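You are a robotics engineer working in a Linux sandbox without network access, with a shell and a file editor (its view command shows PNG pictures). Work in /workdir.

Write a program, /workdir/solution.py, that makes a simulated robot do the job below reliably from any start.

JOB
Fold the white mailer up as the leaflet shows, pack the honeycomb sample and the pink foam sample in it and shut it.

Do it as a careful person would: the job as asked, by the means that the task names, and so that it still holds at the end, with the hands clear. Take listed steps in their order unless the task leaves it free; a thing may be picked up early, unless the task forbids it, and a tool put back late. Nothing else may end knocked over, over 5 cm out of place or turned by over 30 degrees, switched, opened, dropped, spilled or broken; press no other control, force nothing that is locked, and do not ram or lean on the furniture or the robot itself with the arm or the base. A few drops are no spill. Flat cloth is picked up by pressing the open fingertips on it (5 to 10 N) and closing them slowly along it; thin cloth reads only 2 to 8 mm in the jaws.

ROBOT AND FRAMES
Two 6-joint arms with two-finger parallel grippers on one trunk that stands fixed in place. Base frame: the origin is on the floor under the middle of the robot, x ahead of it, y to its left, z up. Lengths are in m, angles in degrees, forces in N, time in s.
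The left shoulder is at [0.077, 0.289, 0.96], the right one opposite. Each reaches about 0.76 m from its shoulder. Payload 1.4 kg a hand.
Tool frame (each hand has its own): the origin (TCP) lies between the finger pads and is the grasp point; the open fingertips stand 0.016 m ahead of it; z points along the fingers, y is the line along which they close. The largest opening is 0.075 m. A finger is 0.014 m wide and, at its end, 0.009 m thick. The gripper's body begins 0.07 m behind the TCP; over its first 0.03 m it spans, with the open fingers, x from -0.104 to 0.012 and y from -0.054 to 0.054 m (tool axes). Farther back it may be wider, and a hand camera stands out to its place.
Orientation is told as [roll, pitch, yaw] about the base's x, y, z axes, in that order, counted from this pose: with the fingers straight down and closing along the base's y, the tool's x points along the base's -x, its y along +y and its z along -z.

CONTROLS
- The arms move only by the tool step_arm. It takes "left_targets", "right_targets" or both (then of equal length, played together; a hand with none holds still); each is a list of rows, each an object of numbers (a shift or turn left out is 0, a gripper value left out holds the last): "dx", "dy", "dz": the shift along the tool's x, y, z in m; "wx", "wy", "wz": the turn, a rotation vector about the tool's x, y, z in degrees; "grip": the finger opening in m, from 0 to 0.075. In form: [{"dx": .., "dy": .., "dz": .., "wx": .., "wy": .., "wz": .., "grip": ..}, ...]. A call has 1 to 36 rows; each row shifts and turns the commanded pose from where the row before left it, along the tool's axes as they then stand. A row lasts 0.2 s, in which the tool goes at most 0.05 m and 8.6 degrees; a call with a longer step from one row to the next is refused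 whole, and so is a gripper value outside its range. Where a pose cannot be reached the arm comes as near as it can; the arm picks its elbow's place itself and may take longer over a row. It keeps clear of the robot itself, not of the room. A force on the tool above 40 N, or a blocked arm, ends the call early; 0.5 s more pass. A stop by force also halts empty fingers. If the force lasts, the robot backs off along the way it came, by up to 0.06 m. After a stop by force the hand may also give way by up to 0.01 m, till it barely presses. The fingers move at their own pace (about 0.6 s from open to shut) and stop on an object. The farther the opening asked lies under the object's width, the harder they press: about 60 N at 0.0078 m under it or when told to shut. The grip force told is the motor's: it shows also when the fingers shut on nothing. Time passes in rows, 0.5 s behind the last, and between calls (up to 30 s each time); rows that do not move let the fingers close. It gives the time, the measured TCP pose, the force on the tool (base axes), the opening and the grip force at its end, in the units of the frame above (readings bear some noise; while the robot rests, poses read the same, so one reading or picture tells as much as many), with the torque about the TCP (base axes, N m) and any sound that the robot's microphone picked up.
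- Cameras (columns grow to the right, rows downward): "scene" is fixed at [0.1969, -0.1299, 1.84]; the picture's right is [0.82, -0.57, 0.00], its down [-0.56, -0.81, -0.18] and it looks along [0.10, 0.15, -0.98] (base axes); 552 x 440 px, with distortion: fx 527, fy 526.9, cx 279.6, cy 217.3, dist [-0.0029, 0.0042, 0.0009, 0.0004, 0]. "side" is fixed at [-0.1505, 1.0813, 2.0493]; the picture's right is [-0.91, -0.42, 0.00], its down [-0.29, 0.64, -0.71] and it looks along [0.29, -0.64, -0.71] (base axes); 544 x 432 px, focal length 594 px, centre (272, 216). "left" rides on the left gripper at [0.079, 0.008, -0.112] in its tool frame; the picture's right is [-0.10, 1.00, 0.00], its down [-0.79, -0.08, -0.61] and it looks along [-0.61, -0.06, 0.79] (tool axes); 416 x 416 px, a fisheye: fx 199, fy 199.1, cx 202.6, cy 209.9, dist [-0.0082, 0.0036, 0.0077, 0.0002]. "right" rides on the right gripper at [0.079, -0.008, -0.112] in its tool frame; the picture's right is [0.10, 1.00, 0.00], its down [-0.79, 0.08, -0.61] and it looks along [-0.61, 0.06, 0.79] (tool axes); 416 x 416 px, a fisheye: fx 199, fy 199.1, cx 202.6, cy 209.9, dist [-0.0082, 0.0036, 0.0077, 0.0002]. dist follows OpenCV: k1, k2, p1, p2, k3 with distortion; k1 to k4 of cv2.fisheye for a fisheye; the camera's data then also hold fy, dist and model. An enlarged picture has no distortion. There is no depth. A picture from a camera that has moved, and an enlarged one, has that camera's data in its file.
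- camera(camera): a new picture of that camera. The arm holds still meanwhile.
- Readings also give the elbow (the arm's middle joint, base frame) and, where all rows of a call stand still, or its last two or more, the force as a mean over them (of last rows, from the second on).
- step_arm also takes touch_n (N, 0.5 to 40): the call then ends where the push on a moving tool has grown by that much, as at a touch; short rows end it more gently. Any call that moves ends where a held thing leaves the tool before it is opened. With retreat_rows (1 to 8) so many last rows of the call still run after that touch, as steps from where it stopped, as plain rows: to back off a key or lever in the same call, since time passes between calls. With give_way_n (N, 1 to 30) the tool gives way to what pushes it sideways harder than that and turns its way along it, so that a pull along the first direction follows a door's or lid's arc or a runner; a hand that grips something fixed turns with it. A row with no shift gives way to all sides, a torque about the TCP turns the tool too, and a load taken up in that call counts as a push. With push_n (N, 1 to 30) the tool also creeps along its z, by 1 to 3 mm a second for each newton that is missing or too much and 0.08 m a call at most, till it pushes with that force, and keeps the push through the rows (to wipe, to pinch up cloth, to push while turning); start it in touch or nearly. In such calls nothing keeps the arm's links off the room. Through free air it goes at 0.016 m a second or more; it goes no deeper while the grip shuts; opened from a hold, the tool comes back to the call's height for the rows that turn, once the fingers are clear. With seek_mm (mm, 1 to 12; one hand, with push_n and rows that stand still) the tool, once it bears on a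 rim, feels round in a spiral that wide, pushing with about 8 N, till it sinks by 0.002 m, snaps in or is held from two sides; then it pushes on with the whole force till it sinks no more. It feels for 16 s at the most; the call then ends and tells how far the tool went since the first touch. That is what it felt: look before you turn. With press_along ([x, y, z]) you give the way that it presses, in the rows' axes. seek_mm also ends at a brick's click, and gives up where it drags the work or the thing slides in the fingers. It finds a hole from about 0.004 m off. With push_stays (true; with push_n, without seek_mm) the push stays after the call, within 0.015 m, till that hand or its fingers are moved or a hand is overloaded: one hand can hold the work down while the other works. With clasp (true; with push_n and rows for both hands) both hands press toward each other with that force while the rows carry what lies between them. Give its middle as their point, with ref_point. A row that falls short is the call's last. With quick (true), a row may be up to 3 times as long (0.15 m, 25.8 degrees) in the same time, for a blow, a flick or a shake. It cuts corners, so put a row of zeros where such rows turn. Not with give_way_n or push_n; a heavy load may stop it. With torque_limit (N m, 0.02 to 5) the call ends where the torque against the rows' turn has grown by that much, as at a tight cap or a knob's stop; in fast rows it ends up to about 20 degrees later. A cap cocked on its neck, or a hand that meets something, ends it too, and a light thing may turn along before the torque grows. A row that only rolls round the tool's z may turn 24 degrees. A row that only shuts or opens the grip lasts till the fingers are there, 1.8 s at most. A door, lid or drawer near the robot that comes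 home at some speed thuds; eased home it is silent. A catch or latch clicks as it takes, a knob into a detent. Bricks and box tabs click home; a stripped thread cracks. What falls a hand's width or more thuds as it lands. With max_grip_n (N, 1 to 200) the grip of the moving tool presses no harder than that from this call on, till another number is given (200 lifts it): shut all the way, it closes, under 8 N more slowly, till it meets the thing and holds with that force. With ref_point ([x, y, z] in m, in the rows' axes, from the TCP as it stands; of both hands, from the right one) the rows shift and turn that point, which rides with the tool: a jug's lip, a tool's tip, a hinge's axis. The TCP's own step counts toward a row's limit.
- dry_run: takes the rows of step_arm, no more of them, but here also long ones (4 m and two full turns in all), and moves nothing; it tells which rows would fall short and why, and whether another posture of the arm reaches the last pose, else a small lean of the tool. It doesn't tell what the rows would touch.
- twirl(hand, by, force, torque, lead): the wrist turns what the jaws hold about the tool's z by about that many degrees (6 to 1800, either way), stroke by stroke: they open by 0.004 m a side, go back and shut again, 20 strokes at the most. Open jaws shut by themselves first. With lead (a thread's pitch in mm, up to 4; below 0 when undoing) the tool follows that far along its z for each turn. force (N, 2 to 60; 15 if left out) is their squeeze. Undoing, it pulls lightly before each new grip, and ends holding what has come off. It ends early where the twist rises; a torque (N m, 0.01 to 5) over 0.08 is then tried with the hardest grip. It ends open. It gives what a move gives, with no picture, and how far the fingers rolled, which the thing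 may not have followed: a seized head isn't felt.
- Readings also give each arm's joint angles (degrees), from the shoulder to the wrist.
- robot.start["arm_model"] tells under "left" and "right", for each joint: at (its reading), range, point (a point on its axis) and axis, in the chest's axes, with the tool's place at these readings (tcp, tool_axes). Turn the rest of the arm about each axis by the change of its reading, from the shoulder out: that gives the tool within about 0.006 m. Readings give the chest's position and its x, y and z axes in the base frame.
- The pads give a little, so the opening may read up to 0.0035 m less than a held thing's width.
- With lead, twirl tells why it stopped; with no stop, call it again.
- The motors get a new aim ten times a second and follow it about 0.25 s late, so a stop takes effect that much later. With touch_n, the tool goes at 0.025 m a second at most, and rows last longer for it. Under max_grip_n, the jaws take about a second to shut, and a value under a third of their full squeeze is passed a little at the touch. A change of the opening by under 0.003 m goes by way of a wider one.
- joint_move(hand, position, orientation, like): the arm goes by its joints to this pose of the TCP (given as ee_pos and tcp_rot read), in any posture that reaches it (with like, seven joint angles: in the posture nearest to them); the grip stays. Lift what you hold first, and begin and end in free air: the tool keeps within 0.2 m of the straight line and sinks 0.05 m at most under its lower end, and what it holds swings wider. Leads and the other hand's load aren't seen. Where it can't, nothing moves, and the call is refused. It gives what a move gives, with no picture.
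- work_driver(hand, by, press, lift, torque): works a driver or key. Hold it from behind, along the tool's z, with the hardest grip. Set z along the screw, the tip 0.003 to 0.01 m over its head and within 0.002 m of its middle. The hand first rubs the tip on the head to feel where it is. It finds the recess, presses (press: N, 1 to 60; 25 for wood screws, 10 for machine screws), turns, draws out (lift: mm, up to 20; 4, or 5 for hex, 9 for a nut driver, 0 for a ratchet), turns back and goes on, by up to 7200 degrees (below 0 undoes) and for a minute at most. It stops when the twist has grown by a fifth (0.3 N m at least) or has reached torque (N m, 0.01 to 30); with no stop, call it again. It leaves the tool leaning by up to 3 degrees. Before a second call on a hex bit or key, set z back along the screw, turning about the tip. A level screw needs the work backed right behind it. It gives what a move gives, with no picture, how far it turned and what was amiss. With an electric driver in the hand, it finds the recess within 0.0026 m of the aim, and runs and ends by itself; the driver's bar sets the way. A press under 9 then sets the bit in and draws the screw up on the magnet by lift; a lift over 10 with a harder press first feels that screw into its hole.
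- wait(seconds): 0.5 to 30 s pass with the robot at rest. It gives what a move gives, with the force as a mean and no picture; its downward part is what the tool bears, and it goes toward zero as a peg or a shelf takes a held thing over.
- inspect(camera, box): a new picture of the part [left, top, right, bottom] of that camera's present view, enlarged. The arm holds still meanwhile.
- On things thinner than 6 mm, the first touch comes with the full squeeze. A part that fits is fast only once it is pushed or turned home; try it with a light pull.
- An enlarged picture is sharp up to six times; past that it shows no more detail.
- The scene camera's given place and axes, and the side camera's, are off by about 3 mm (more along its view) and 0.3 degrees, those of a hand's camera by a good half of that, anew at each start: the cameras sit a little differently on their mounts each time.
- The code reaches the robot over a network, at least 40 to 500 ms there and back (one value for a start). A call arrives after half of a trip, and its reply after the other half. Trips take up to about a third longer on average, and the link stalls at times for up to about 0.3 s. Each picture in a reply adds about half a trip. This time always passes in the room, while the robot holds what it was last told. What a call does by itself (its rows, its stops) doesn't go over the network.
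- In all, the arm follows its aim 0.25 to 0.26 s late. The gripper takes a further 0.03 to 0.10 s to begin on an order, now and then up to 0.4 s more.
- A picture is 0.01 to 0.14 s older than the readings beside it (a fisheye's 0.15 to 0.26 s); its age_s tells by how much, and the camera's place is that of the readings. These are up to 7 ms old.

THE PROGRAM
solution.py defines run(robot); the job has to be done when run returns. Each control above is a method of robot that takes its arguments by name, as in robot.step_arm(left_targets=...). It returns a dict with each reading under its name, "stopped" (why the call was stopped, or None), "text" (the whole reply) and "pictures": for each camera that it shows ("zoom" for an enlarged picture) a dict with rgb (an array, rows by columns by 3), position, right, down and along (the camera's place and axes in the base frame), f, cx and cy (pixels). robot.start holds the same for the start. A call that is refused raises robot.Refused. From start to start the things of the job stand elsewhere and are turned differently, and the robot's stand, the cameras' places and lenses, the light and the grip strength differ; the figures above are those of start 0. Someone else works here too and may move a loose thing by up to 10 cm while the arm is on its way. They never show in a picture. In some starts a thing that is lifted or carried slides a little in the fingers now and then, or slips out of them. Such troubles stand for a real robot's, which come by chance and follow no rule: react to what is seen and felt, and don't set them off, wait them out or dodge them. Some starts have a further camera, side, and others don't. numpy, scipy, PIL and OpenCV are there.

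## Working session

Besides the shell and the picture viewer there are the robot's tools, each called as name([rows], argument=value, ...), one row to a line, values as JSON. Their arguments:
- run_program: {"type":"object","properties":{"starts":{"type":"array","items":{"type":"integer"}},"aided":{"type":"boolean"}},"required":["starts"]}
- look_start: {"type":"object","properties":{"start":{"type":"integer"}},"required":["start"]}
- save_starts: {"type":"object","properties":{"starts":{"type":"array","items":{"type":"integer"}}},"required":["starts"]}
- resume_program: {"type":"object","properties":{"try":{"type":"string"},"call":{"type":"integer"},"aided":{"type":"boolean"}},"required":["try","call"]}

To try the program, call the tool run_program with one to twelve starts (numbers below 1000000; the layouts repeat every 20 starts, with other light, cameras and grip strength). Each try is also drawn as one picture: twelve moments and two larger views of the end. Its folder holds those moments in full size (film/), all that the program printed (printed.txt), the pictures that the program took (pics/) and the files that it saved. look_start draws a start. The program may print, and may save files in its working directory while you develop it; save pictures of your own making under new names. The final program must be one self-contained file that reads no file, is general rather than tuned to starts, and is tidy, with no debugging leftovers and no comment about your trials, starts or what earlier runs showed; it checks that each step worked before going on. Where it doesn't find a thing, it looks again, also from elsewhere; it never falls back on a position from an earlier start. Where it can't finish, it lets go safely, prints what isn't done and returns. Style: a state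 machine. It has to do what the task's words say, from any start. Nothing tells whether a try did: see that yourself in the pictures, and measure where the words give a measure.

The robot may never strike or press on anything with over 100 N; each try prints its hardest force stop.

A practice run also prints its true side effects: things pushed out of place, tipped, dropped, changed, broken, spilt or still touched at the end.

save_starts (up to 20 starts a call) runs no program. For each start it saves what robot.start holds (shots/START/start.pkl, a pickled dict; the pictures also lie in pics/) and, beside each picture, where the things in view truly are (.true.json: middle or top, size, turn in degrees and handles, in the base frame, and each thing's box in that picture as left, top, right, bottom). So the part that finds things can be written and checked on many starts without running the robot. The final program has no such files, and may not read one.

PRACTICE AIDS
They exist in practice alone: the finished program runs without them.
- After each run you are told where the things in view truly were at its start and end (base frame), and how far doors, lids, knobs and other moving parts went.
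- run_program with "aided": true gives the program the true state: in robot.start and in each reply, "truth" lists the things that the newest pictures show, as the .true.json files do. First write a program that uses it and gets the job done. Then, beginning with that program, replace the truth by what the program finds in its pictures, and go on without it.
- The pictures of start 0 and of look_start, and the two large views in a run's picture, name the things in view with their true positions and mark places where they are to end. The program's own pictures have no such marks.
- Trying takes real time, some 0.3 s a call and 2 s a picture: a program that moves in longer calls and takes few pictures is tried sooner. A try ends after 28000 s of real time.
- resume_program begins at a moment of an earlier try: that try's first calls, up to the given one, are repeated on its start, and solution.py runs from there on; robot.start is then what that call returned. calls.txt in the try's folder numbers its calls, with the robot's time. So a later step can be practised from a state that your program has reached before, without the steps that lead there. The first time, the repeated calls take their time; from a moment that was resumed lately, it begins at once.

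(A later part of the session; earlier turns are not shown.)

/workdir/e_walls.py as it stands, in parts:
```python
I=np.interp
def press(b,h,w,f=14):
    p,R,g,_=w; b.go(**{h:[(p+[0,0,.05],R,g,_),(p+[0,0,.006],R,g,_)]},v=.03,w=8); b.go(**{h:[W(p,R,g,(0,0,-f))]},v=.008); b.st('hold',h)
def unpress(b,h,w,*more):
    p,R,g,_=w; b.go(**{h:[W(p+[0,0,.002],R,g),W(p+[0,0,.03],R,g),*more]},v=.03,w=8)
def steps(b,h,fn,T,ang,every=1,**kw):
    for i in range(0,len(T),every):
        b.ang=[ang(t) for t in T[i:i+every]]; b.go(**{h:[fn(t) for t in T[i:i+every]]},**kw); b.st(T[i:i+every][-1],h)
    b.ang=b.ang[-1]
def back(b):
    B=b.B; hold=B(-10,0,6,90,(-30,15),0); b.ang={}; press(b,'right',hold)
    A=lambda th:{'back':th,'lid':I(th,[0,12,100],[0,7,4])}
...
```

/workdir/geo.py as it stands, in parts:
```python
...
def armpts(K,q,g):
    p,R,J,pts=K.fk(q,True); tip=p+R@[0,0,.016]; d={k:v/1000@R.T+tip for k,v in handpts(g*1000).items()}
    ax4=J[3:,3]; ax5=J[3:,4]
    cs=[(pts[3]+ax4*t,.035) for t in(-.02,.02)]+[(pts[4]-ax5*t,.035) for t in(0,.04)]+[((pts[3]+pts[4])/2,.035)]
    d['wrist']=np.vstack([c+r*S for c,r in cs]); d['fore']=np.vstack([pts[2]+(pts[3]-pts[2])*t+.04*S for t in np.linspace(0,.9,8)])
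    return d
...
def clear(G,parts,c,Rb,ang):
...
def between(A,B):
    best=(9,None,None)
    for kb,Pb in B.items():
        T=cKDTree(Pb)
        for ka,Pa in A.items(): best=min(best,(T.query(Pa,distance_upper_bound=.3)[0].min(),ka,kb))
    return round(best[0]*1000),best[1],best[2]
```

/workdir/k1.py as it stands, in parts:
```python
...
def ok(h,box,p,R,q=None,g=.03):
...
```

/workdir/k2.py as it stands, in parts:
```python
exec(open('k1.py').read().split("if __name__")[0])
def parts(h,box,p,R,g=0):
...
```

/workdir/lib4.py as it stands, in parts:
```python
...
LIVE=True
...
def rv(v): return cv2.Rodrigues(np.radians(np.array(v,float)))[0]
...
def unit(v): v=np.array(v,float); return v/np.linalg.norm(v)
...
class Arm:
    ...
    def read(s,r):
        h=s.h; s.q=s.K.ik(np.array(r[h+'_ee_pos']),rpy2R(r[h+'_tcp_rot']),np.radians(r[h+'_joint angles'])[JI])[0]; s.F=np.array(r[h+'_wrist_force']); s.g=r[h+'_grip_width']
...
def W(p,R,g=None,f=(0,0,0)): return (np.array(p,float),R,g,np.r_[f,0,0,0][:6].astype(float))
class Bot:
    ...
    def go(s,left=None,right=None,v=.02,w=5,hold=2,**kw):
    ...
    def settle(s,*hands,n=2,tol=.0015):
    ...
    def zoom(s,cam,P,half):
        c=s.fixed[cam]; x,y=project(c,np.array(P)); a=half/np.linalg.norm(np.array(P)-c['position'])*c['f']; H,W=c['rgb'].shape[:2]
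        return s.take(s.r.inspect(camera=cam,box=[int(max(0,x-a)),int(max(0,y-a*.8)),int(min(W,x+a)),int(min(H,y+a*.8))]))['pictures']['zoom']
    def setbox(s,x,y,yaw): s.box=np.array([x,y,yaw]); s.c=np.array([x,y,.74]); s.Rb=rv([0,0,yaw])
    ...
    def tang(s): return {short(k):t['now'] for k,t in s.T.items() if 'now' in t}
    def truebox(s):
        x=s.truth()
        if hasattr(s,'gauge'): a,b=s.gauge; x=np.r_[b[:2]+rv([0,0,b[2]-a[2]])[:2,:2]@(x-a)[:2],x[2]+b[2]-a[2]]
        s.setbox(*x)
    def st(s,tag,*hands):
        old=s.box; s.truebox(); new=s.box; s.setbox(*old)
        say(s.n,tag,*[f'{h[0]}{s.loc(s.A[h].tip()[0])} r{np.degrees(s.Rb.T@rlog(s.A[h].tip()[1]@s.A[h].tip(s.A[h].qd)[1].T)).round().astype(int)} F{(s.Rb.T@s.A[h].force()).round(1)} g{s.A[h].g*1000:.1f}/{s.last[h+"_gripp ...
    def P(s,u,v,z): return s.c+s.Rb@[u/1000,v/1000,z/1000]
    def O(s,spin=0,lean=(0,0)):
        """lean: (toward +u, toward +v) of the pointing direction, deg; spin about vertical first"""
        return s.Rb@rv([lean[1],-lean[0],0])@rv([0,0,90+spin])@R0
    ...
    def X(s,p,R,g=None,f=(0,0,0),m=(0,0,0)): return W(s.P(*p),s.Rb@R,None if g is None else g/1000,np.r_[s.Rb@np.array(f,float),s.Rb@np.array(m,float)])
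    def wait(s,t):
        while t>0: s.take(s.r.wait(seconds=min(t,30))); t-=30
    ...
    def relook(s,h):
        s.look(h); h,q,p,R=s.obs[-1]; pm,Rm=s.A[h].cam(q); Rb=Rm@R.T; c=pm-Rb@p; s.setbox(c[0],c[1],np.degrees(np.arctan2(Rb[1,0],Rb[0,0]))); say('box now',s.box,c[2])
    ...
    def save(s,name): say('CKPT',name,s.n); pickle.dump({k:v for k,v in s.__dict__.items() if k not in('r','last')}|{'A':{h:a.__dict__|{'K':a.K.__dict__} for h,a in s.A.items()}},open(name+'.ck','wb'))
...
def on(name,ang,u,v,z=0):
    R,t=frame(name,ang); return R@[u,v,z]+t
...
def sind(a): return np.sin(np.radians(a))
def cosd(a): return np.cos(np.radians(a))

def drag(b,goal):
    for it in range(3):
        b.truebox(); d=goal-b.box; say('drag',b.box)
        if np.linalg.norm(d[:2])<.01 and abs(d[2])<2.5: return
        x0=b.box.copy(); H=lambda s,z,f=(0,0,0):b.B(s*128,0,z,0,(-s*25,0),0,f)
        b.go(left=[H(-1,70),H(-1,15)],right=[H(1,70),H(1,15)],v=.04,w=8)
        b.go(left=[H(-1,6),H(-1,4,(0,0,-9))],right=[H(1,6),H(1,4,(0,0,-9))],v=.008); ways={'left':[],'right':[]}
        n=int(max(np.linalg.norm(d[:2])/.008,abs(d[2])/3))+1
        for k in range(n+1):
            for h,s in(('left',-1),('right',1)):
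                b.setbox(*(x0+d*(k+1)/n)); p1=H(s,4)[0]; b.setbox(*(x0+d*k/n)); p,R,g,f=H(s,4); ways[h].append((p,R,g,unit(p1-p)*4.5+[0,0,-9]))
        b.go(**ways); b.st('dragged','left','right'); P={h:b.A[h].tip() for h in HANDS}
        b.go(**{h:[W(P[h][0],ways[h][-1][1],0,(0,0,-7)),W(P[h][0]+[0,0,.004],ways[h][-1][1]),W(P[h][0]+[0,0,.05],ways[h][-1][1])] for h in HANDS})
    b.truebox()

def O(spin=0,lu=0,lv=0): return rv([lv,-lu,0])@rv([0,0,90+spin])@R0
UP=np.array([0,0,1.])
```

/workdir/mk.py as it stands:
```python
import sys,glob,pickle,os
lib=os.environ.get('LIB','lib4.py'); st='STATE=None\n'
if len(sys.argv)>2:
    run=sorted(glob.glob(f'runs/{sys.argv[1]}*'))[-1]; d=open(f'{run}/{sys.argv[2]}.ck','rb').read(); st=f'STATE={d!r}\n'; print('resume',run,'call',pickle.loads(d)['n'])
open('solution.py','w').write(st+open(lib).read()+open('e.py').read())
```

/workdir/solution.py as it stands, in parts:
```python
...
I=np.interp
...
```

View /workdir/v/all.png

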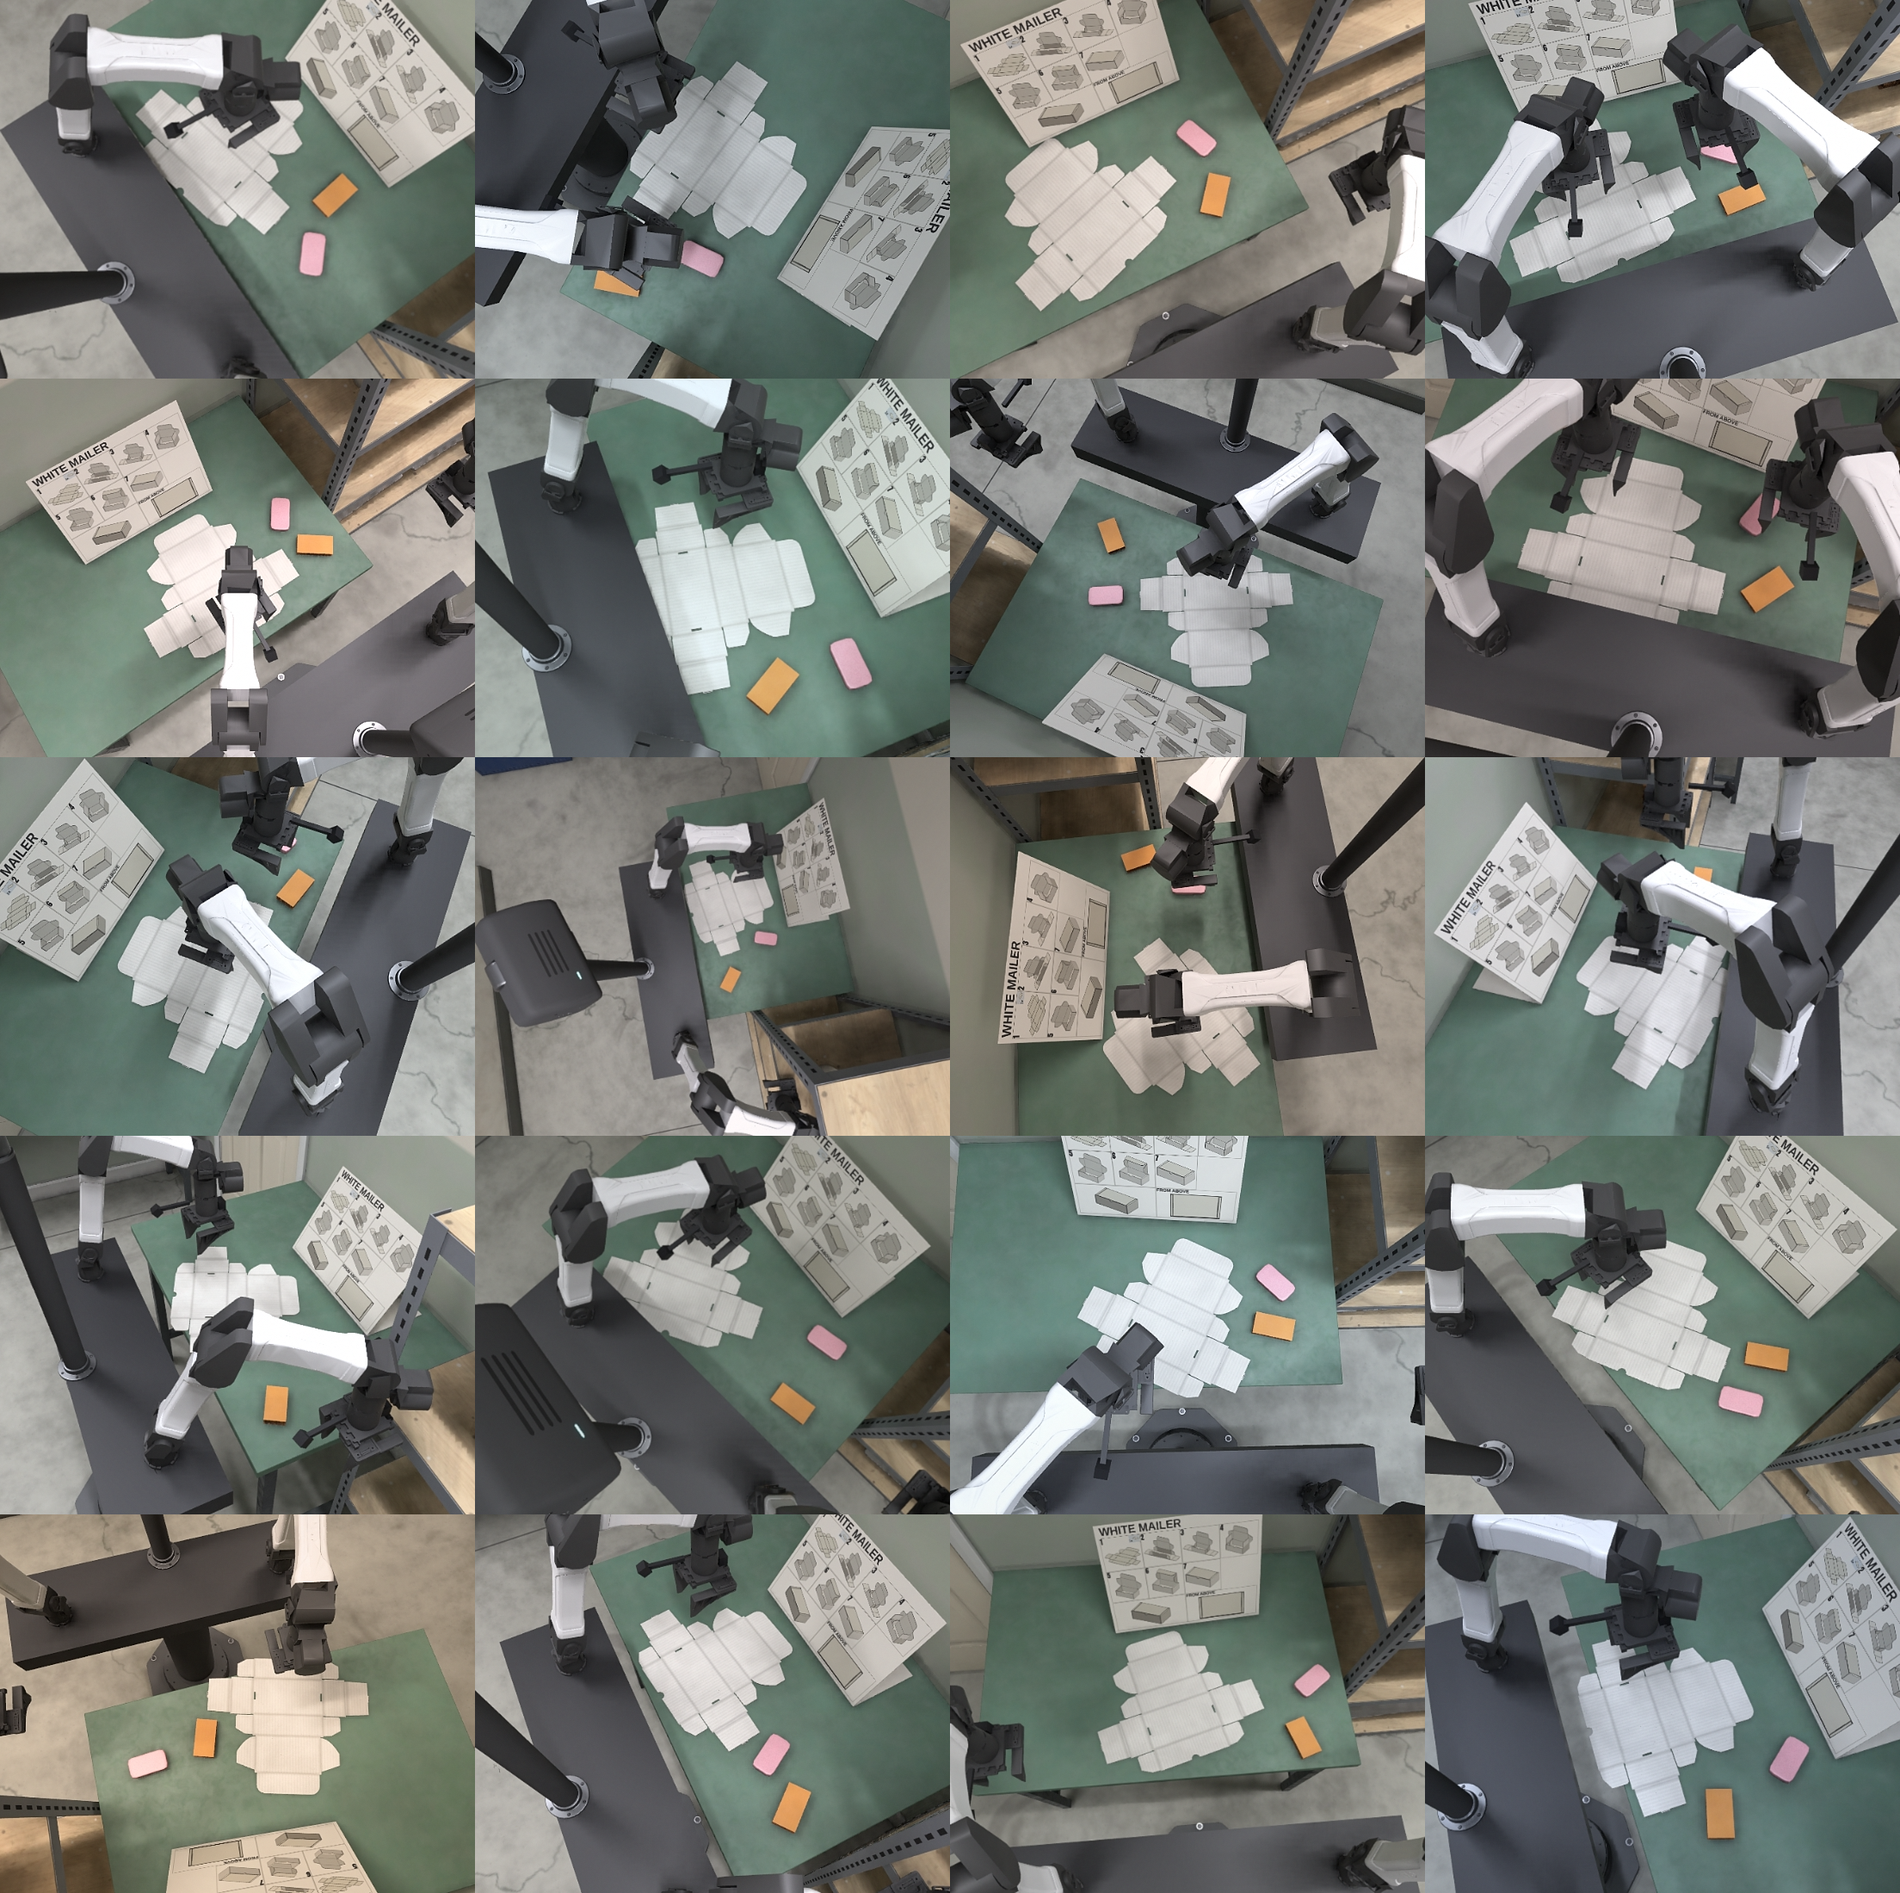

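```bash
cd /workdir && cat > k3.py <<'E'
exec(open('k2.py').read().split("if __name__")[0].replace("exec(open('k1.py').read().split(\"",""))  if 0 else None
exec(open('k1.py').read().split("if __name__")[0])
def parts(h,box,p,R,g=0):
    q=ok(h,box,p,R,g=g); return None if q is None else geo.armpts(KK[h],q,g)
def card(box,P,ang):
    c=np.array([box[0],box[1],.74]); d=geo.clear(globals(),P,c,rv([0,0,box[2]]),ang)
    return min((round(v),k) for k,v in d.items() if not(k[0] in('f+','f-')) and k[1]!='slab')
E
sed -i 1d k3.py; cat > k4.py <<'E'
exec(open('k3.py').read())
for yaw in(-90,-102):
  boxes=[(.35,.14,yaw),(.385,.26,yaw)]
  for lsp in(-90,90):
    Ls=[[parts('left',box,(-50,-51.5-59*cosd(t)-6,59*sind(t)-(t>60)*8),O(lsp,0,np.interp(t,[15,70],[0,20]))) for t in(0,80)] for box in boxes]
    if any(l is None for L in Ls for l in L): print(yaw,lsp,'lifter fails',[[l is None for l in L] for L in Ls]); continue
    out=[]
    for sp,lu,lv in itertools.product(range(-30,121,30),(40,48,55),(-15,-5,5,15)):
        Hs=[parts('right',box,(8,-18,6),O(sp,-lu,lv)) for box in boxes]
        if any(H is None for H in Hs): continue
        out.append((min(geo.between(l,H) for L,H in zip(Ls,Hs) for l in L),card(boxes[0],Hs[0],{'front':80}),sp,lu,lv))
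    print(yaw,lsp); [print('   ',o) for o in sorted([o for o in out if o[1][0]>8],reverse=True)[:4]]
E
time python3 k4.py
```

```text
-90 -90
    ((38, 'body', 'cam'), (19, ('body', 'back')), 0, 48, -5)
    ((33, 'body', 'body'), (10, ('cam', 'fearR')), 0, 55, 5)
    ((32, 'body', 'body'), (19, ('body', 'fearR')), 0, 48, 5)
    ((20, 'body', 'cam'), (21, ('body', 'fearR')), 0, 40, 5)
-90 90
    ((56, 'cam', 'cam'), (10, ('cam', 'fearR')), 0, 55, 5)
    ((45, 'cam', 'cam'), (19, ('body', 'back')), 0, 48, -5)
    ((42, 'cam', 'cam'), (19, ('body', 'fearR')), 0, 48, 5)
    ((42, 'cam', 'body'), (15, ('cam', 'fearR')), 30, 40, 5)
-102 -90
    ((38, 'body', 'cam'), (19, ('body', 'back')), 0, 48, -5)
    ((33, 'body', 'body'), (10, ('cam', 'fearR')), 0, 55, 5)
    ((32, 'body', 'body'), (19, ('body', 'fearR')), 0, 48, 5)
    ((29, 'body', 'cam'), (14, ('body', 'back')), 0, 40, -15)
-102 90
    ((58, 'cam', 'body'), (10, ('cam', 'fearR')), 30, 40, -5)
    ((56, 'cam', 'cam'), (10, ('cam', 'fearR')), 0, 55, 5)
    ((45, 'cam', 'cam'), (19, ('body', 'back')), 0, 48, -5)
    ((43, 'cam', 'cam'), (14, ('body', 'back')), 0, 40, -15)
real	0m28.917s
user	0m28.846s
sys	0m0.136s
```

```bash
cd /workdir && cp e.py e_pry.py && python3 - <<'E'
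s=open('lib4.py').read()
s=s.replace("g{s.A[h].g*1000:.1f}/{s.last[h+\"_gripper_force\"]:.0f}'","Fr{np.linalg.norm(s.A[h].F):.0f} g{s.A[h].g*1000:.1f}'")
s+='''I=np.interp
def press(b,h,w,f=(0,0,-14),high=.05):
    p,R,g,_=w; b.go(**{h:[(p+[0,0,high],R,g,_),(p+[0,0,.006],R,g,_)]},v=.03,w=8); b.go(**{h:[W(p,R,g,(0,0,-3)),W(p,R,g,b.Rb@np.array(f,float))]},v=.008); b.st('hold',h)
def unpress(b,h,w,*more):
    p,R,g,_=w; b.go(**{h:[W(p,R,g,(0,0,-3)),W(p+[0,0,.002],R,g),W(p+[0,0,.03],R,g),*more]},v=.03,w=8)
def steps(b,h,fn,T,ang,every=1,**kw):
    for i in range(0,len(T),every):
        b.ang=[ang(t) for t in T[i:i+every]]; b.go(**{h:[fn(t) for t in T[i:i+every]]},**kw); b.st(T[i:i+every][-1],h)
    b.ang=b.ang[-1]
def TA(b,k,default): return b.tang()[k] if LIVE else default
'''
open('lib4.py','w').write(s)
E
cat > e.py <<'E'
def front(b):
    B=b.B; b.ang={}; hold=B(8,-18,6,0,(-46,-3),0); press(b,'right',hold,(0,-3,-14)); u=-50
    A=lambda th:{'front':th}
    def at(th,n=None,gap=0,dz=None):
        n=I(th,[0,5,20,50,80],[3.5,6.5,6.5,3,0]) if n is None else n; dz=I(th,[0,10,25,50],[0,3.5,3.5,1]) if dz is None else dz
        return B(u,-51.5-59*cosd(th)-gap-I(th,[30,90],[6,7]),59*sind(th)-I(th,[40,90],[0,12]),90,(0,I(th,[15,70],[0,20])),0,(0,n*cosd(th)+I(th,[50,90],[0,2]),-n*sind(th)+dz))
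    b.go(left=[B(u-40,-125,80,90,g=0),B(u,-125,40,90)],w=8,v=.03); b.go(left=[B(u,-122,8,90),at(0,0,6,-1.5)],v=.008); b.st('down','left','right')
    b.go(left=[at(0,3.5,0,-1.5)],v=.003); b.st('slide','left')
    steps(b,'left',at,[0,2,4,6,8,10,12,15,18,22,26,30,35,40,45,50,55,60,70,80,90,95],A,2,v=.004)
    b.ang=A(46); b.go(left=[B(u,-85,45,90,(0,20)),B(u,-112,35,90,(0,15)),B(u,-120,90,90,(0,10))]); b.st('rest','left','right')
    unpress(b,'right',hold,B(150,10,90,0,(-36,0)),B(220,-20,150,0,(-20,0))); b.truebox()
def pinchfold(b,h,name,o,e,R,th0,top,rest,psi0=-25,rho=34,M=.25,P=4,hold=30):
    o=np.array(o,float)+[0,0,1.4]; e=np.array(e,float); ax=np.cross(e,UP); S=dict(b.ang)
    def at(th,psi,g,back=0,side=0,P=0,M=0):
        T=rv(ax*psi); c=o+rv(ax*th)@e*rho+T@(UP*back+e*side); f=-P*UP
        return b.X(c,T@R,g,f,np.cross((o-c)/1000,f)+M*ax)
    b.go(**{h:[at(th0,psi0,40,60,5),at(th0,psi0,40,30,5)]},v=.03,w=8); b.go(**{h:[at(th0,psi0,40,0,5)]},v=.01); b.st('around',h); t=90+psi0
    b.ang=S|{name:t}; b.go(**{h:[at((th0+t)/2,psi0,20,0,2),at(t,psi0,0,P=2)]},v=.004,hold=3); b.st('pinched',h)
    steps(b,h,lambda t:at(t,t-90,0,P=P,M=M),list(range(t+5,top+1,5)),lambda t:S|{name:t},3); b.zoom('side',b.P(0,0,30),.25); b.wait(hold); b.st('held',h)
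    T=list(range(top,rest,-5)); b.ang=[S|{name:t} for t in T]; b.go(**{h:[at(t,t-90,0,P=2) for t in T]}); b.ang=S|{name:rest}
    b.go(**{h:[at(rest,rest-90,30)]},hold=2); b.go(**{h:[at(rest,rest-90,30,60)]}); b.st('rest',h); b.truebox()
def run(robot):
    b=Bot(robot)
    b.go(left=[b.B(-150,0,120,0,(20,0))],right=[b.B(200,0,150,0,(-20,0))],v=.04,w=8,hold=5); b.relook('left')
    front(b); b.save('f1'); th=TA(b,'front',44)
    if th<25: return
    pinchfold(b,'left','front',(-35,-51.5,0),(0,-1,0),O(90,28),th,140,84); b.save('f2')
E
python3 dry.py 020 base | grep -v '|' | cut -c1-200 | head -20; python3 mk.py 020 base
```

```text
7 {'l': '152..153 14..17 90..90 102..102'}  (42, 'cam', 'cam', 1)
8 {'l': '151..151 15..15 90..90 102..102'}  (41, 'cam', 'cam', 0)
320 {'l': '151..151 15..15 90..90 102..102'}  (41, 'cam', 'cam', 0)
320 {'l': '151..151 16..17 90..90 102..102'}  (42, 'cam', 'cam', 0)
320 {'l': '150..151 17..18 90..90 102..102'}  (44, 'cam', 'cam', 0)
320 {'l': '76..89 74..87 65..66 88..89'} l.body/table=8@2 l.body/outerL=6@2 l.body/topL=5@2 l.body/innerL=6@2 
20 {'l': '76..140 15..87 62..66 84..89'} l.body/table=8@0 l.body/outerL=6@0 l.body/topL=5@0 l.body/innerL=6@0 
resume runs/020_start19 call 36
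```

```bash
cd /workdir && sed -i "s/    pinchfold(b,'left','front',(-35,-51.5,0),(0,-1,0),O(90,28)/    b.go(left=[b.B(-50,-90,130,0),b.B(-50,-90,130,-90,(20,15))],w=8); pinchfold(b,'left','front',(-35,-51.5,0),(0,-1,0),O(-90,30)/" e.py; python3 dry.py 020 base | grep -v '|' | cut -c1-200 | tail -n +6 | head -20; python3 mk.py 020 base
```

```text
   ! ik short left 32.3 [  6.  69.  64.  88.  56. -84.]
320 {'l': '64..81 78..88 56..57 -84..-83'}  
   ! ik short left 32.3 [  6.  69.  64.  88.  56. -84.]
20 {'l': '64..141 16..88 56..62 -84..-77'}  
resume runs/020_start19 call 36
```

```bash
cd /workdir && python3 - <<'E'
s=open('e.py').read()
s=s.replace("    b.go(left=[b.B(-50,-90,130,0),b.B(-50,-90,130,-90,(20,15))],w=8);","""    b.go(left=[b.B(-120,-20,130,0)],w=8)
    if LIVE: drag(b,np.array([.345,.18,-78]))
    else: b.setbox(.345,.18,-78)
    b.go(right=[b.B(220,-20,150,0,(-20,0))],left=[b.B(-120,-20,130,0),b.B(-50,-90,130,-90,(20,15))],w=8); b.save('f1');""").replace("O(-90,30)","O(-90,20)").replace("front(b); b.save('f1');","front(b);")
open('e.py','w').write(s)
E
python3 dry.py 020 base | grep -v '|' | cut -c1-200 | tail -n +6 | head -20; python3 mk.py 020 base
```

```text
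17 {'l': '166..169 -4..12 98..101 -39..-35'} l.f/slab=0@1 l.body/slab=-3@1 l.cam/slab=9@1 
17 {'l': '171..171 -20..-20 96..96 -42..-42'} l.body/slab=-5@0 l.cam/slab=5@0 
18 {'l': '168..169 -18..-16 94..95 -46..-44'} l.body/slab=3@0 
resume runs/020_start19 call 36
```

```bash
cd /workdir && sed -i "s/pinchfold(b,'left','front',(-35,-51.5,0),(0,-1,0),O(-90,20),th,140,84)/pinchfold(b,'left','front',(45,-51.5,0),(0,-1,0),O(-90,20),th,140,84,-20)/; s/b.B(-50,-90,130,-90,(20,15))/b.B(20,-90,130,-90,(20,15))/" e.py; python3 dry.py 020 base | grep -v '|' | cut -c1-200 | tail -n +6 | head -20; python3 mk.py 020 base
```

```text
resume runs/020_start19 call 36
```

resume_program(try="020_start19", call=36, aided=true)

```text
start 19: the program ran to its end; ended at 112 s after 22 calls; force stops 0; side effects: none; picture: runs/028_start19/film.png
truly, at the start (base frame, m): white mailer middle [0.319, 0.122, 0.741], turned -91.0 degrees; honeycomb sample middle [0.42, -0.144, 0.749], turned 72.0 degrees; white mailer inside top [0.323, 0.122, 0.743], turned -91.0 degrees; pink foam sample middle [0.605, -0.082, 0.748], turned 38.0 degrees; white mailer front wall middle [0.238, 0.123, 0.741], turned to -0.0 degrees (shut 90.0, open 0.0); white mailer back wall middle [0.4, 0.121, 0.741], turned to -0.0 degrees (shut 90.0, open 0.0); white mailer left outer wall middle [0.32, 0.25, 0.741], turned to -0.0 degrees (shut 90.0, open 0.0); white mailer left front ear middle [0.241, 0.24, 0.741], turned to -0.0 degrees (shut 90.0, open 0.0); white mailer right outer wall middle [0.318, -0.006, 0.741], turned to -0.0 degrees (shut 90.0, open 0.0); white mailer left back ear middle [0.4, 0.238, 0.741], turned to 0.0 degrees (shut 90.0, open 0.0); white mailer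 right front ear middle [0.238, 0.005, 0.741], turned to -0.0 degrees (shut 90.0, open 0.0); white mailer left wall top middle [0.321, 0.283, 0.741], turned to -0.0 degrees (shut 90.0, open 0.0); white mailer right back ear middle [0.397, 0.004, 0.741], turned to 0.0 degrees (shut 90.0, open 0.0); white mailer right wall top middle [0.317, -0.039, 0.741], turned to -0.0 degrees (shut 90.0, open 0.0); white mailer lid middle [0.48, 0.12, 0.741], turned to -0.0 degrees (shut 90.0, open 0.0); white mailer left inner wall middle [0.321, 0.315, 0.741], turned to -0.0 degrees (shut 90.0, open 0.0)
truly, at the end (base frame, m): white mailer middle [0.384, 0.173, 0.742], turned -91.0 degrees; honeycomb sample middle [0.42, -0.144, 0.749], turned 72.0 degrees; white mailer inside top [0.388, 0.173, 0.743], turned -91.0 degrees; pink foam sample middle [0.605, -0.082, 0.748], turned 38.0 degrees; white mailer front wall middle [0.303, 0.175, 0.742], turned to 0.2 degrees (shut 90.0, open 0.0); white mailer left front ear middle [0.307, 0.292, 0.742], turned to 0.1 degrees (shut 90.0, open 0.0); white mailer right inner wall middle [0.379, -0.02, 0.743], turned to -0.0 degrees (shut 90.0, open 0.0); white mailer right wall top middle [0.38, 0.012, 0.742], turned to 0.5 degrees (shut 90.0, open 0.0); white mailer left outer wall middle [0.387, 0.301, 0.742], turned to 0.1 degrees (shut 90.0, open 0.0); white mailer right outer wall middle [0.381, 0.045, 0.742], turned to 0.7 degrees (shut 90.0, open 0.0); white mailer right front ear middle [0.302, 0.058, 0.742], turned to 0.1 degrees (shut 90.0, open 0.0); white mailer left wall top middle [0.388, 0.334, 0.742], turned to 0.6 degrees (shut 90.0, open 0.0); white mailer right back ear middle [0.461, 0.054, 0.742], turned to 0.1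 degrees (shut 90.0, open 0.0); white mailer left inner wall middle [0.388, 0.366, 0.742], turned to -0.0 degrees (shut 90.0, open 0.0); white mailer back wall middle [0.465, 0.171, 0.742], turned to 0.0 degrees (shut 90.0, open 0.0); white mailer left back ear middle [0.466, 0.289, 0.742], turned to 0.0 degrees (shut 90.0, open 0.0)
truly, parts that move: white mailer front wall turns from 90 (shut) to 0 (open) degrees: -0 at the start, -0 to 12 on the way, 0.2 at the end; white mailer back wall turns from 90 (shut) to 0 (open) degrees: -0 at the start, -0 to 0.1 on the way, 0 at the end; white mailer left outer wall turns from 90 (shut) to 0 (open) degrees: -0 at the start, -0 to 0.1 on the way, 0.1 at the end; white mailer left front ear turns from 90 (shut) to 0 (open) degrees: -0 at the start, -0 to 0.1 on the way, 0.1 at the end; white mailer right outer wall turns from 90 (shut) to 0 (open) degrees: -0 at the start, -0 to 0.9 on the way, 0.7 at the end; white mailer left back ear turns from 90 (shut) to 0 (open) degrees: 0 at the start, 0 to 0.1 on the way, 0 at the end; white mailer right front ear turns from 90 (shut) to 0 (open) degrees: -0 at the start, -0 to 0.1 on the way, 0.1 at the end; white mailer left wall top turns from 90 (shut) to 0 (open) degrees: -0 at the start, -0 to 0.7 on the way, 0.6 at the end
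```

```bash
cd /workdir && cat runs/028*/log.txt
```

```text
look left 225 0.19 [-1.4 -1.2 -0.4]
box now [  0.3724   0.1689 -90.7865] 0.739547827774279
42 hold r[  9.9 -26.2   2. ] r[-1 -1  0] F[-0.9  2.3 12.7] Fr15 g0.0  | box [0.2 2.1] 0.1 
44 down l[ -52.7 -131.1   -0.4] r[-2  1  0] F[-0.8 -0.9  3.1] Fr9 g0.0 r[ 10.  -26.4   1.9] r[-1 -1  1] F[-0.7  2.3 13. ] Fr16 g0.0  | box [0.2 2. ] 0.1 
45 slide l[ -53.3 -129.2   -0.2] r[-3  1 -1] F[-1.4 -5.1  6.2] Fr9 g0.0  | box [0.2 2. ] 0.1 
46 2 l[ -52.6 -113.9    2.2] r[0 0 0] F[-1.5 -4.9  3.6] Fr6 g0.0  | box [0.5 3. ] -0.6 
47 6 l[ -52.6 -112.6    6.6] r[1 0 0] F[-1.2 -6.4  1.4] Fr6 g0.0 front=5 | box [0.6 3.2] -0.7 
48 10 l[ -52.6 -111.6    9.7] r[1 0 0] F[-0.6 -5.8 -2.4] Fr9 g0.0 front=8 | box [0.5 3.4] -0.8 
49 15 l[ -53.1 -110.4   14. ] r[1 1 0] F[-0.5 -5.5 -2.7] Fr7 g0.0 front=12 | box [0.5 4. ] -1.0 
50 22 l[-44.7 -56.6  38.1] r[12 -1  1] F[ 0.5  0.6 -1.7] Fr3 g0.0  | box [0.8 4.6] -1.5 
51 30 l[-45.8 -60.   44.3] r[10 -1  2] F[ 0.5  1.2 -1.5] Fr4 g0.0  | box [0.8 4.6] -1.5 
52 40 l[-48.4 -70.1  48.6] r[7 0 1] F[ 0.8  2.1 -3.3] Fr3 g0.0  | box [0.8 4.6] -1.5 
53 50 l[-51.7 -80.7  47.6] r[4 0 1] F[ 0.   1.  -1.3] Fr3 g0.0  | box [0.8 4.6] -1.5 
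54 60 l[-50.9 -76.6  51.6] r[2 0 1] F[-1.3 -1.8  4.7] Fr3 g0.0  | box [0.8 4.6] -1.5 
55 80 l[-49.1 -53.7  55.3] r[ 3 -1  0] F[-0.6 -1.3  2.7] Fr2 g0.0  | box [0.8 4.5] -1.5 
56 95 l[-48.5 -34.4  55.4] r[ 4 -1  1] F[ 0.1 -0.1  0.1] Fr3 g0.0  | box [0.8 4.4] -1.5 
57 rest l[ -50.1 -119.6   91.8] r[0 0 0] F[-0.5 -0.7  2.4] Fr1 g0.0 r[ 10.1 -25.    2.1] r[-1 -1  1] F[-0.2  2.5 13.7] Fr14 g0.0  | box [0.8 4.4] -1.5 
```

```bash
cd /workdir && cp e.py e_front2.py
cat >> lib4.py <<'E'
def engage(b,h,p,R,d,n=4.,high=.05):
    a=b.A[h]; q=p-d*.005; b.go(**{h:[W(q+UP*high,R,0),W(q+UP*.012,R)]},v=.03,w=8); b.go(**{h:[W(q+UP*.006,R)]},v=.003,hold=3); b.settle(h,tol=.001); b.st('hover',h)
    b.go(**{h:[W(q-UP*.001,R),W(q-UP*.001,R,None,-1.5*UP)]},v=.004); b.st('down',h)
    if not LIVE: return p
    for i in range(5):
        c,Rc=a.tip(); b.go(**{h:[W(c+d*.002,R,None,n*d-1.2*UP)]},v=.002); e=a.tip()[0]; b.st('slide',h)
        if (e-c)@d<.0007:
            if (p-e)@d<.003: break
            n+=1.5
    return e
E
cat > e.py <<'E'
def back1(b):
    B=b.B; hold=B(30,10,6,75,(-33,18),0); b.ang={}; press(b,'right',hold,(-1,2,-14))
    A=lambda th:{'back':th,'lid':I(th,[0,12,100],[0,8,5])}
    tip=lambda th:on('lid',A(th),-97,202,-1.4)+[-1,7,-I(th,[15,60,90],[0,3,10])]
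    R=lambda th:b.O(0,(0,I(th,[0,30,70],[0,5,0])))
    d=lambda th:b.Rb@unit(on('lid',A(th),-97,202,-1.4)-[-30,51,0])*-1
    c=engage(b,'left',b.P(*tip(0)),R(0),d(0),4.5); off=c-b.P(*tip(0))
    def at(th): return W(b.P(*tip(th))+off,R(th),0,d(th)*I(th,[20,50,80],[5,2.5,0])+UP*I(th,[0,10,25,60,90],[0,1.8,1.8,.7,0]))
    steps(b,'left',at,[0,1,2,4,6,8,10,12,15,18,22,26,30,35,40,45,50,55,60,70,80,90,97],A,3,v=.008); b.zoom('side',b.P(0,0,30),.25)
    b.ang={'back':46}; b.go(left=[W(b.P(*tip(t)+[0,10+(100-t)/4,0]),R(t)) for t in(90,80,70,60)]+[B(-170,200,200),B(-200,0,200)],v=.03); b.st('rest','left')
    unpress(b,'right',hold,B(150,-20,110,45,(-30,10))); b.truebox()
def run(robot):
    b=Bot(robot)
    if LIVE: drag(b,np.array([.335,.18,-80]))
    else: b.setbox(.335,.18,-80)
    b.go(left=[b.B(-150,0,120,0,(20,0))],right=[b.B(150,0,120,0,(-20,0))],v=.04,w=8,hold=5); b.relook('left'); b.save('base')
    back1(b); b.save('b1')
E
python3 dry.py 020 base | grep -v '|' | cut -c1-200 | head -20; python3 mk.py 020 base
```

```text
320 {'l': '99..105 58..60 90..90 13..14'} r.body/lid=-1@0 r.body/tuck=2@1 r.wrist/tuck=0@0 r.body/wingR=7@1 
   ! ik short left 85.2 [-11.  54.  32.  81.  90.   1.]
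resume runs/020_start19 call 36
```

```bash
cd /workdir && sed -i "s/hold=B(30,10,6,75,(-33,18),0)/hold=B(30,5,6,70,(-30,28),0)/; s/80,90,97\]/80,88,94]/; s/+\[B(-170,200,200),B(-200,0,200)\]/+[B(-170,165,135,0,(0,10)),B(-200,0,170)]/" e.py; python3 dry.py 020 base | grep -v '|' | cut -c1-200 | head -20; python3 mk.py 020 base
```

```text
320 {'l': '98..102 59..60 90..90 13..13'} r.body/lid=8@1 
resume runs/020_start19 call 36
```

resume_program(try="020_start19", call=36, aided=true)

```text
start 19: the program crashed; ended at 76 s after 4 calls; force stops 0; side effects: mailer right side is still touched; mailer left side is still touched; picture: runs/029_start19/film.png
truly, at the start (base frame, m): white mailer middle [0.319, 0.122, 0.741], turned -91.0 degrees; honeycomb sample middle [0.42, -0.144, 0.749], turned 72.0 degrees; white mailer inside top [0.323, 0.122, 0.743], turned -91.0 degrees; pink foam sample middle [0.605, -0.082, 0.748], turned 38.0 degrees; white mailer front wall middle [0.238, 0.123, 0.741], turned to -0.0 degrees (shut 90.0, open 0.0); white mailer back wall middle [0.4, 0.121, 0.741], turned to -0.0 degrees (shut 90.0, open 0.0); white mailer left outer wall middle [0.32, 0.25, 0.741], turned to -0.0 degrees (shut 90.0, open 0.0); white mailer left front ear middle [0.241, 0.24, 0.741], turned to -0.0 degrees (shut 90.0, open 0.0); white mailer right outer wall middle [0.318, -0.006, 0.741], turned to -0.0 degrees (shut 90.0, open 0.0); white mailer left back ear middle [0.4, 0.238, 0.741], turned to 0.0 degrees (shut 90.0, open 0.0); white mailer right front ear middle [0.238, 0.005, 0.741], turned to -0.0 degrees (shut 90.0, open 0.0); white mailer left wall top middle [0.321, 0.283, 0.741], turned to -0.0 degrees (shut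 90.0, open 0.0); white mailer right back ear middle [0.397, 0.004, 0.741], turned to 0.0 degrees (shut 90.0, open 0.0); white mailer right wall top middle [0.317, -0.039, 0.741], turned to -0.0 degrees (shut 90.0, open 0.0); white mailer lid middle [0.48, 0.12, 0.741], turned to -0.0 degrees (shut 90.0, open 0.0); white mailer left inner wall middle [0.321, 0.315, 0.741], turned to -0.0 degrees (shut 90.0, open 0.0)
truly, at the end (base frame, m): white mailer middle [0.382, 0.173, 0.741], turned -90.0 degrees; honeycomb sample middle [0.42, -0.144, 0.749], turned 72.0 degrees; white mailer inside top [0.386, 0.173, 0.743], turned -90.0 degrees; pink foam sample middle [0.605, -0.082, 0.748], turned 38.0 degrees; white mailer left outer wall middle [0.381, 0.301, 0.741], turned to -0.0 degrees (shut 90.0, open 0.0); white mailer right outer wall middle [0.382, 0.045, 0.741], turned to -0.1 degrees (shut 90.0, open 0.0); white mailer right wall top middle [0.382, 0.012, 0.741], turned to 0.6 degrees (shut 90.0, open 0.0); white mailer left wall top middle [0.381, 0.334, 0.741], turned to 0.7 degrees (shut 90.0, open 0.0); white mailer right inner wall middle [0.382, -0.02, 0.742], turned to -0.0 degrees (shut 90.0, open 0.0); white mailer left inner wall middle [0.381, 0.366, 0.742], turned to -0.0 degrees (shut 90.0, open 0.0); white mailer left front ear middle [0.302, 0.29, 0.742], turned to 0.0 degrees (shut 90.0, open 0.0); white mailer right front ear middle [0.302, 0.055, 0.742], turned to 0.1 degrees (shut 90.0, open 0.0); white mailer left back ear middle [0.461, 0.29, 0.742], turned to 0.1 degrees (shut 90.0, open 0.0); white mailer right back ear middle [0.462, 0.056, 0.742], turned to 0.1 degrees (shut 90.0, open 0.0); white mailer front wall middle [0.301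, 0.173, 0.742], turned to 0.1 degrees (shut 90.0, open 0.0); white mailer back wall middle [0.463, 0.173, 0.742], turned to 0.0 degrees (shut 90.0, open 0.0)
truly, parts that move: white mailer front wall turns from 90 (shut) to 0 (open) degrees: -0 at the start, -0 to 0.1 on the way, 0.1 at the end; white mailer back wall turns from 90 (shut) to 0 (open) degrees: -0 at the start, -0 to -0 on the way, 0 at the end; white mailer left outer wall turns from 90 (shut) to 0 (open) degrees: -0 at the start, -0 to -0 on the way, -0 at the end; white mailer left front ear turns from 90 (shut) to 0 (open) degrees: -0 at the start, -0 to -0 on the way, 0 at the end; white mailer right outer wall turns from 90 (shut) to 0 (open) degrees: -0 at the start, -0.1 to -0 on the way, -0.1 at the end; white mailer left back ear turns from 90 (shut) to 0 (open) degrees: 0 at the start, 0 to 0.1 on the way, 0.1 at the end; white mailer right front ear turns from 90 (shut) to 0 (open) degrees: -0 at the start, -0 to 0.1 on the way, 0.1 at the end; white mailer left wall top turns from 90 (shut) to 0 (open) degrees: -0 at the start, -0 to 0.7 on the way, 0.7 at the end
Traceback (most recent call last):
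  File "solution.py", line 347, in run
    if LIVE: drag(b,np.array([.335,.18,-80]))
             ~~~~^^^^^^^^^^^^^^^^^^^^^^^^^^^^
  File "solution.py", line 308, in drag
    b.go(**ways); b.st('dragged','left','right'); P={h:b.A[h].tip() for h in HANDS}
    ~~~~^^^^^^^^
  File "solution.py", line 178, in go
    n=max(n,int(np.ceil(max(np.linalg.norm(p-p0)/v,np.degrees(np.linalg.norm(dr))/w,np.linalg.norm((f-a.push)[:3])/3)-.01)))
                                                                                                    ~^~~~~~~
ValueError: operands could not be broadcast together with shapes (3,) (6,)
```

```bash
cd /workdir && cat runs/029*/log.txt
```

```text
drag [  0.3745   0.1682 -90.7156]
```

```bash
cd /workdir && sed -i "s/ways\[h\].append((p,R,g,unit(p1-p)\*4.5+\[0,0,-9\]))/ways[h].append(W(p,R,g,unit(p1-p)*4.5+[0,0,-9]))/" lib4.py && python3 mk.py 020 base
```

```text
resume runs/020_start19 call 36
```

resume_program(try="020_start19", call=36, aided=true)

```text
start 19: the program ran to its end; ended at 132 s after 32 calls; force stops 0; side effects: none; picture: runs/030_start19/film.png
truly, at the start (base frame, m): white mailer middle [0.319, 0.122, 0.741], turned -91.0 degrees; honeycomb sample middle [0.42, -0.144, 0.749], turned 72.0 degrees; white mailer inside top [0.323, 0.122, 0.743], turned -91.0 degrees; pink foam sample middle [0.605, -0.082, 0.748], turned 38.0 degrees; white mailer front wall middle [0.238, 0.123, 0.741], turned to -0.0 degrees (shut 90.0, open 0.0); white mailer back wall middle [0.4, 0.121, 0.741], turned to -0.0 degrees (shut 90.0, open 0.0); white mailer left outer wall middle [0.32, 0.25, 0.741], turned to -0.0 degrees (shut 90.0, open 0.0); white mailer left front ear middle [0.241, 0.24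, 0.741], turned to -0.0 degrees (shut 90.0, open 0.0); white mailer right outer wall middle [0.318, -0.006, 0.741], turned to -0.0 degrees (shut 90.0, open 0.0); white mailer left back ear middle [0.4, 0.238, 0.741], turned to 0.0 degrees (shut 90.0, open 0.0); white mailer right front ear middle [0.238, 0.005, 0.741], turned to -0.0 degrees (shut 90.0, open 0.0); white mailer left wall top middle [0.321, 0.283, 0.741], turned to -0.0 degrees (shut 90.0, open 0.0); white mailer right back ear middle [0.397, 0.004, 0.741], turned to 0.0 degrees (shut 90.0, open 0.0); white mailer right wall top middle [0.317, -0.039, 0.741], turned to -0.0 degrees (shut 90.0, open 0.0); white mailer lid middle [0.48, 0.12, 0.741], turned to -0.0 degrees (shut 90.0, open 0.0); white mailer left inner wall middle [0.321, 0.315, 0.741], turned to -0.0 degrees (shut 90.0, open 0.0)
truly, at the end (base frame, m): white mailer middle [0.345, 0.184, 0.741], turned -80.0 degrees; honeycomb sample middle [0.42, -0.144, 0.749], turned 72.0 degrees; white mailer inside top [0.349, 0.185, 0.743], turned -80.0 degrees; pink foam sample middle [0.605, -0.082, 0.748], turned 38.0 degrees; white mailer right wall top middle [0.373, 0.026, 0.742], turned to 0.6 degrees (shut 90.0, open 0.0); white mailer right inner wall middle [0.378, -0.005, 0.742], turned to -0.0 degrees (shut 90.0, open 0.0); white mailer right outer wall middle [0.367, 0.058, 0.742], turned to 0.0 degrees (shut 90.0, open 0.0); white mailer right front ear middle [0.287, 0.055, 0.742], turned to 0.1 degrees (shut 90.0, open 0.0); white mailer right back ear middle [0.444, 0.083, 0.742], turned to 0.1 degrees (shut 90.0, open 0.0); white mailer left inner wall middle [0.312, 0.374, 0.742], turned to -0.0 degrees (shut 90.0, open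 0.0); white mailer left wall top middle [0.317, 0.343, 0.742], turned to 0.5 degrees (shut 90.0, open 0.0); white mailer left outer wall middle [0.323, 0.311, 0.742], turned to 0.0 degrees (shut 90.0, open 0.0); white mailer front wall middle [0.266, 0.171, 0.742], turned to 0.1 degrees (shut 90.0, open 0.0); white mailer left front ear middle [0.246, 0.286, 0.742], turned to 0.0 degrees (shut 90.0, open 0.0); white mailer left back ear middle [0.403, 0.314, 0.742], turned to 0.0 degrees (shut 90.0, open 0.0); white mailer back wall middle [0.425, 0.198, 0.742], turned to 0.0 degrees (shut 90.0, open 0.0)
truly, parts that move: white mailer front wall turns from 90 (shut) to 0 (open) degrees: -0 at the start, -0 to 0.1 on the way, 0.1 at the end; white mailer back wall turns from 90 (shut) to 0 (open) degrees: -0 at the start, -0 to -0 on the way, 0 at the end; white mailer left outer wall turns from 90 (shut) to 0 (open) degrees: -0 at the start, -0 to -0 on the way, 0 at the end; white mailer left front ear turns from 90 (shut) to 0 (open) degrees: -0 at the start, -0 to -0 on the way, 0 at the end; white mailer right outer wall turns from 90 (shut) to 0 (open) degrees: -0 at the start, -0 to -0 on the way, 0 at the end; white mailer left back ear turns from 90 (shut) to 0 (open) degrees: 0 at the start, 0 to 0.1 on the way, 0 at the end; white mailer right front ear turns from 90 (shut) to 0 (open) degrees: -0 at the start, -0 to 0.1 on the way, 0.1 at the end; white mailer left wall top turns from 90 (shut) to 0 (open) degrees: -0 at the start, -0 to 0.7 on the way, 0.5 at the end
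```

```bash
cd /workdir && cat runs/030*/log.txt
```

```text
drag [  0.3745   0.1682 -90.7156]
41 dragged l[-131.2   -0.9    3.6] r[0 1 0] F[0.3 4.3 9.2] Fr12 g0.0 r[130.7  -4.9   3.1] r[-1  0  0] F[3.9 2.3 9.3] Fr11 g0.0  | box [3.3 4.7] -2.5 
drag [  0.3401   0.1775 -82.5035]
45 dragged l[-130.4   -2.3    4. ] r[ 0  1 -1] F[1. 4. 8.] Fr10 g0.0 r[129.   -3.2   2.8] r[-1  0  0] F[ 4.2 -1.4  8.9] Fr12 g0.0  | box [1.2 2. ] -1.0 
drag [  0.3371   0.1793 -81.0196]
look left 178 0.17 [ 0.2 -1.   0. ]
box now [  0.3356   0.181  -80.9901] 0.738903919300336
CKPT base 48
50 hold r[34.2  0.4  3.2] r[-1 -1  0] F[ 2.2 -3.4 15.8] Fr19 g0.0  | box [1.3 1.9] 0.1 
54 hover l[-99.5 212.    4.3] r[0 0 0] F[ 0.2 -0.1 -0.9] Fr7 g0.0  | box [1.4 2.1] 0.0 
55 down l[-99.9 211.6   2. ] r[0 0 0] F[ 0.  -0.3  2.3] Fr6 g0.0  | box [1.4 2.1] 0.0 
56 slide l[-96.3 208.7   3.4] r[0 0 0] F[-1.3  4.2  0. ] Fr7 g0.0  | box [1.4 2.1] 0.0 
57 slide l[-95.8 208.6   3.6] r[0 0 0] F[-1.9  4.3  1.2] Fr11 g0.0  | box [1.4 2.1] 0.0 
58 2 l[-89.8 170.4  11. ] r[-9 -2  0] F[-0.7  0.1  0.9] Fr4 g0.0  | box [1.4 2.1] 0.0 
59 8 l[-85.2 163.9  29.6] r[-9 -1  0] F[-0.  -0.9 -1.6] Fr6 g0.0  | box [1.4 2.1] 0.0 
60 15 l[-85.8 163.3  49.8] r[-8 -1  0] F[-0.1 -0.4 -1.1] Fr6 g0.0  | box [1.4 2.2] -0.0 
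61 26 l[-86.4 158.2  72.1] r[-7 -1  0] F[ 0.  -0.2 -1. ] Fr6 g0.0  | box [1.4 2.2] -0.0 
62 40 l[-86.4 146.3  99.9] r[-5 -1  0] F[ 0.5 -0.4 -1. ] Fr5 g0.0  | box [1.4 2.2] -0.0 
63 55 l[-88.7 126.2 125.7] r[-3 -1  0] F[ 0.6 -0.5 -0.1] Fr5 g0.0  | box [1.4 2.1] 0.0 
64 80 l[-91.7  74.6 145.1] r[-1 -1  0] F[ 1.  -0.2 -0.9] Fr4 g0.0  | box [1.4 2.1] 0.0 
65 94 l[-91.6  40.  143.8] r[ 0 -1  0] F[ 0.9 -0.1  0.4] Fr4 g0.0  | box [1.4 2.3] -0.0 
67 rest l[-200.1   -2.2  169.3] r[0 0 0] F[-0.1 -0.2 -1.8] Fr3 g0.0  | box [1.3 2.3] -0.0 
CKPT b1 68
```

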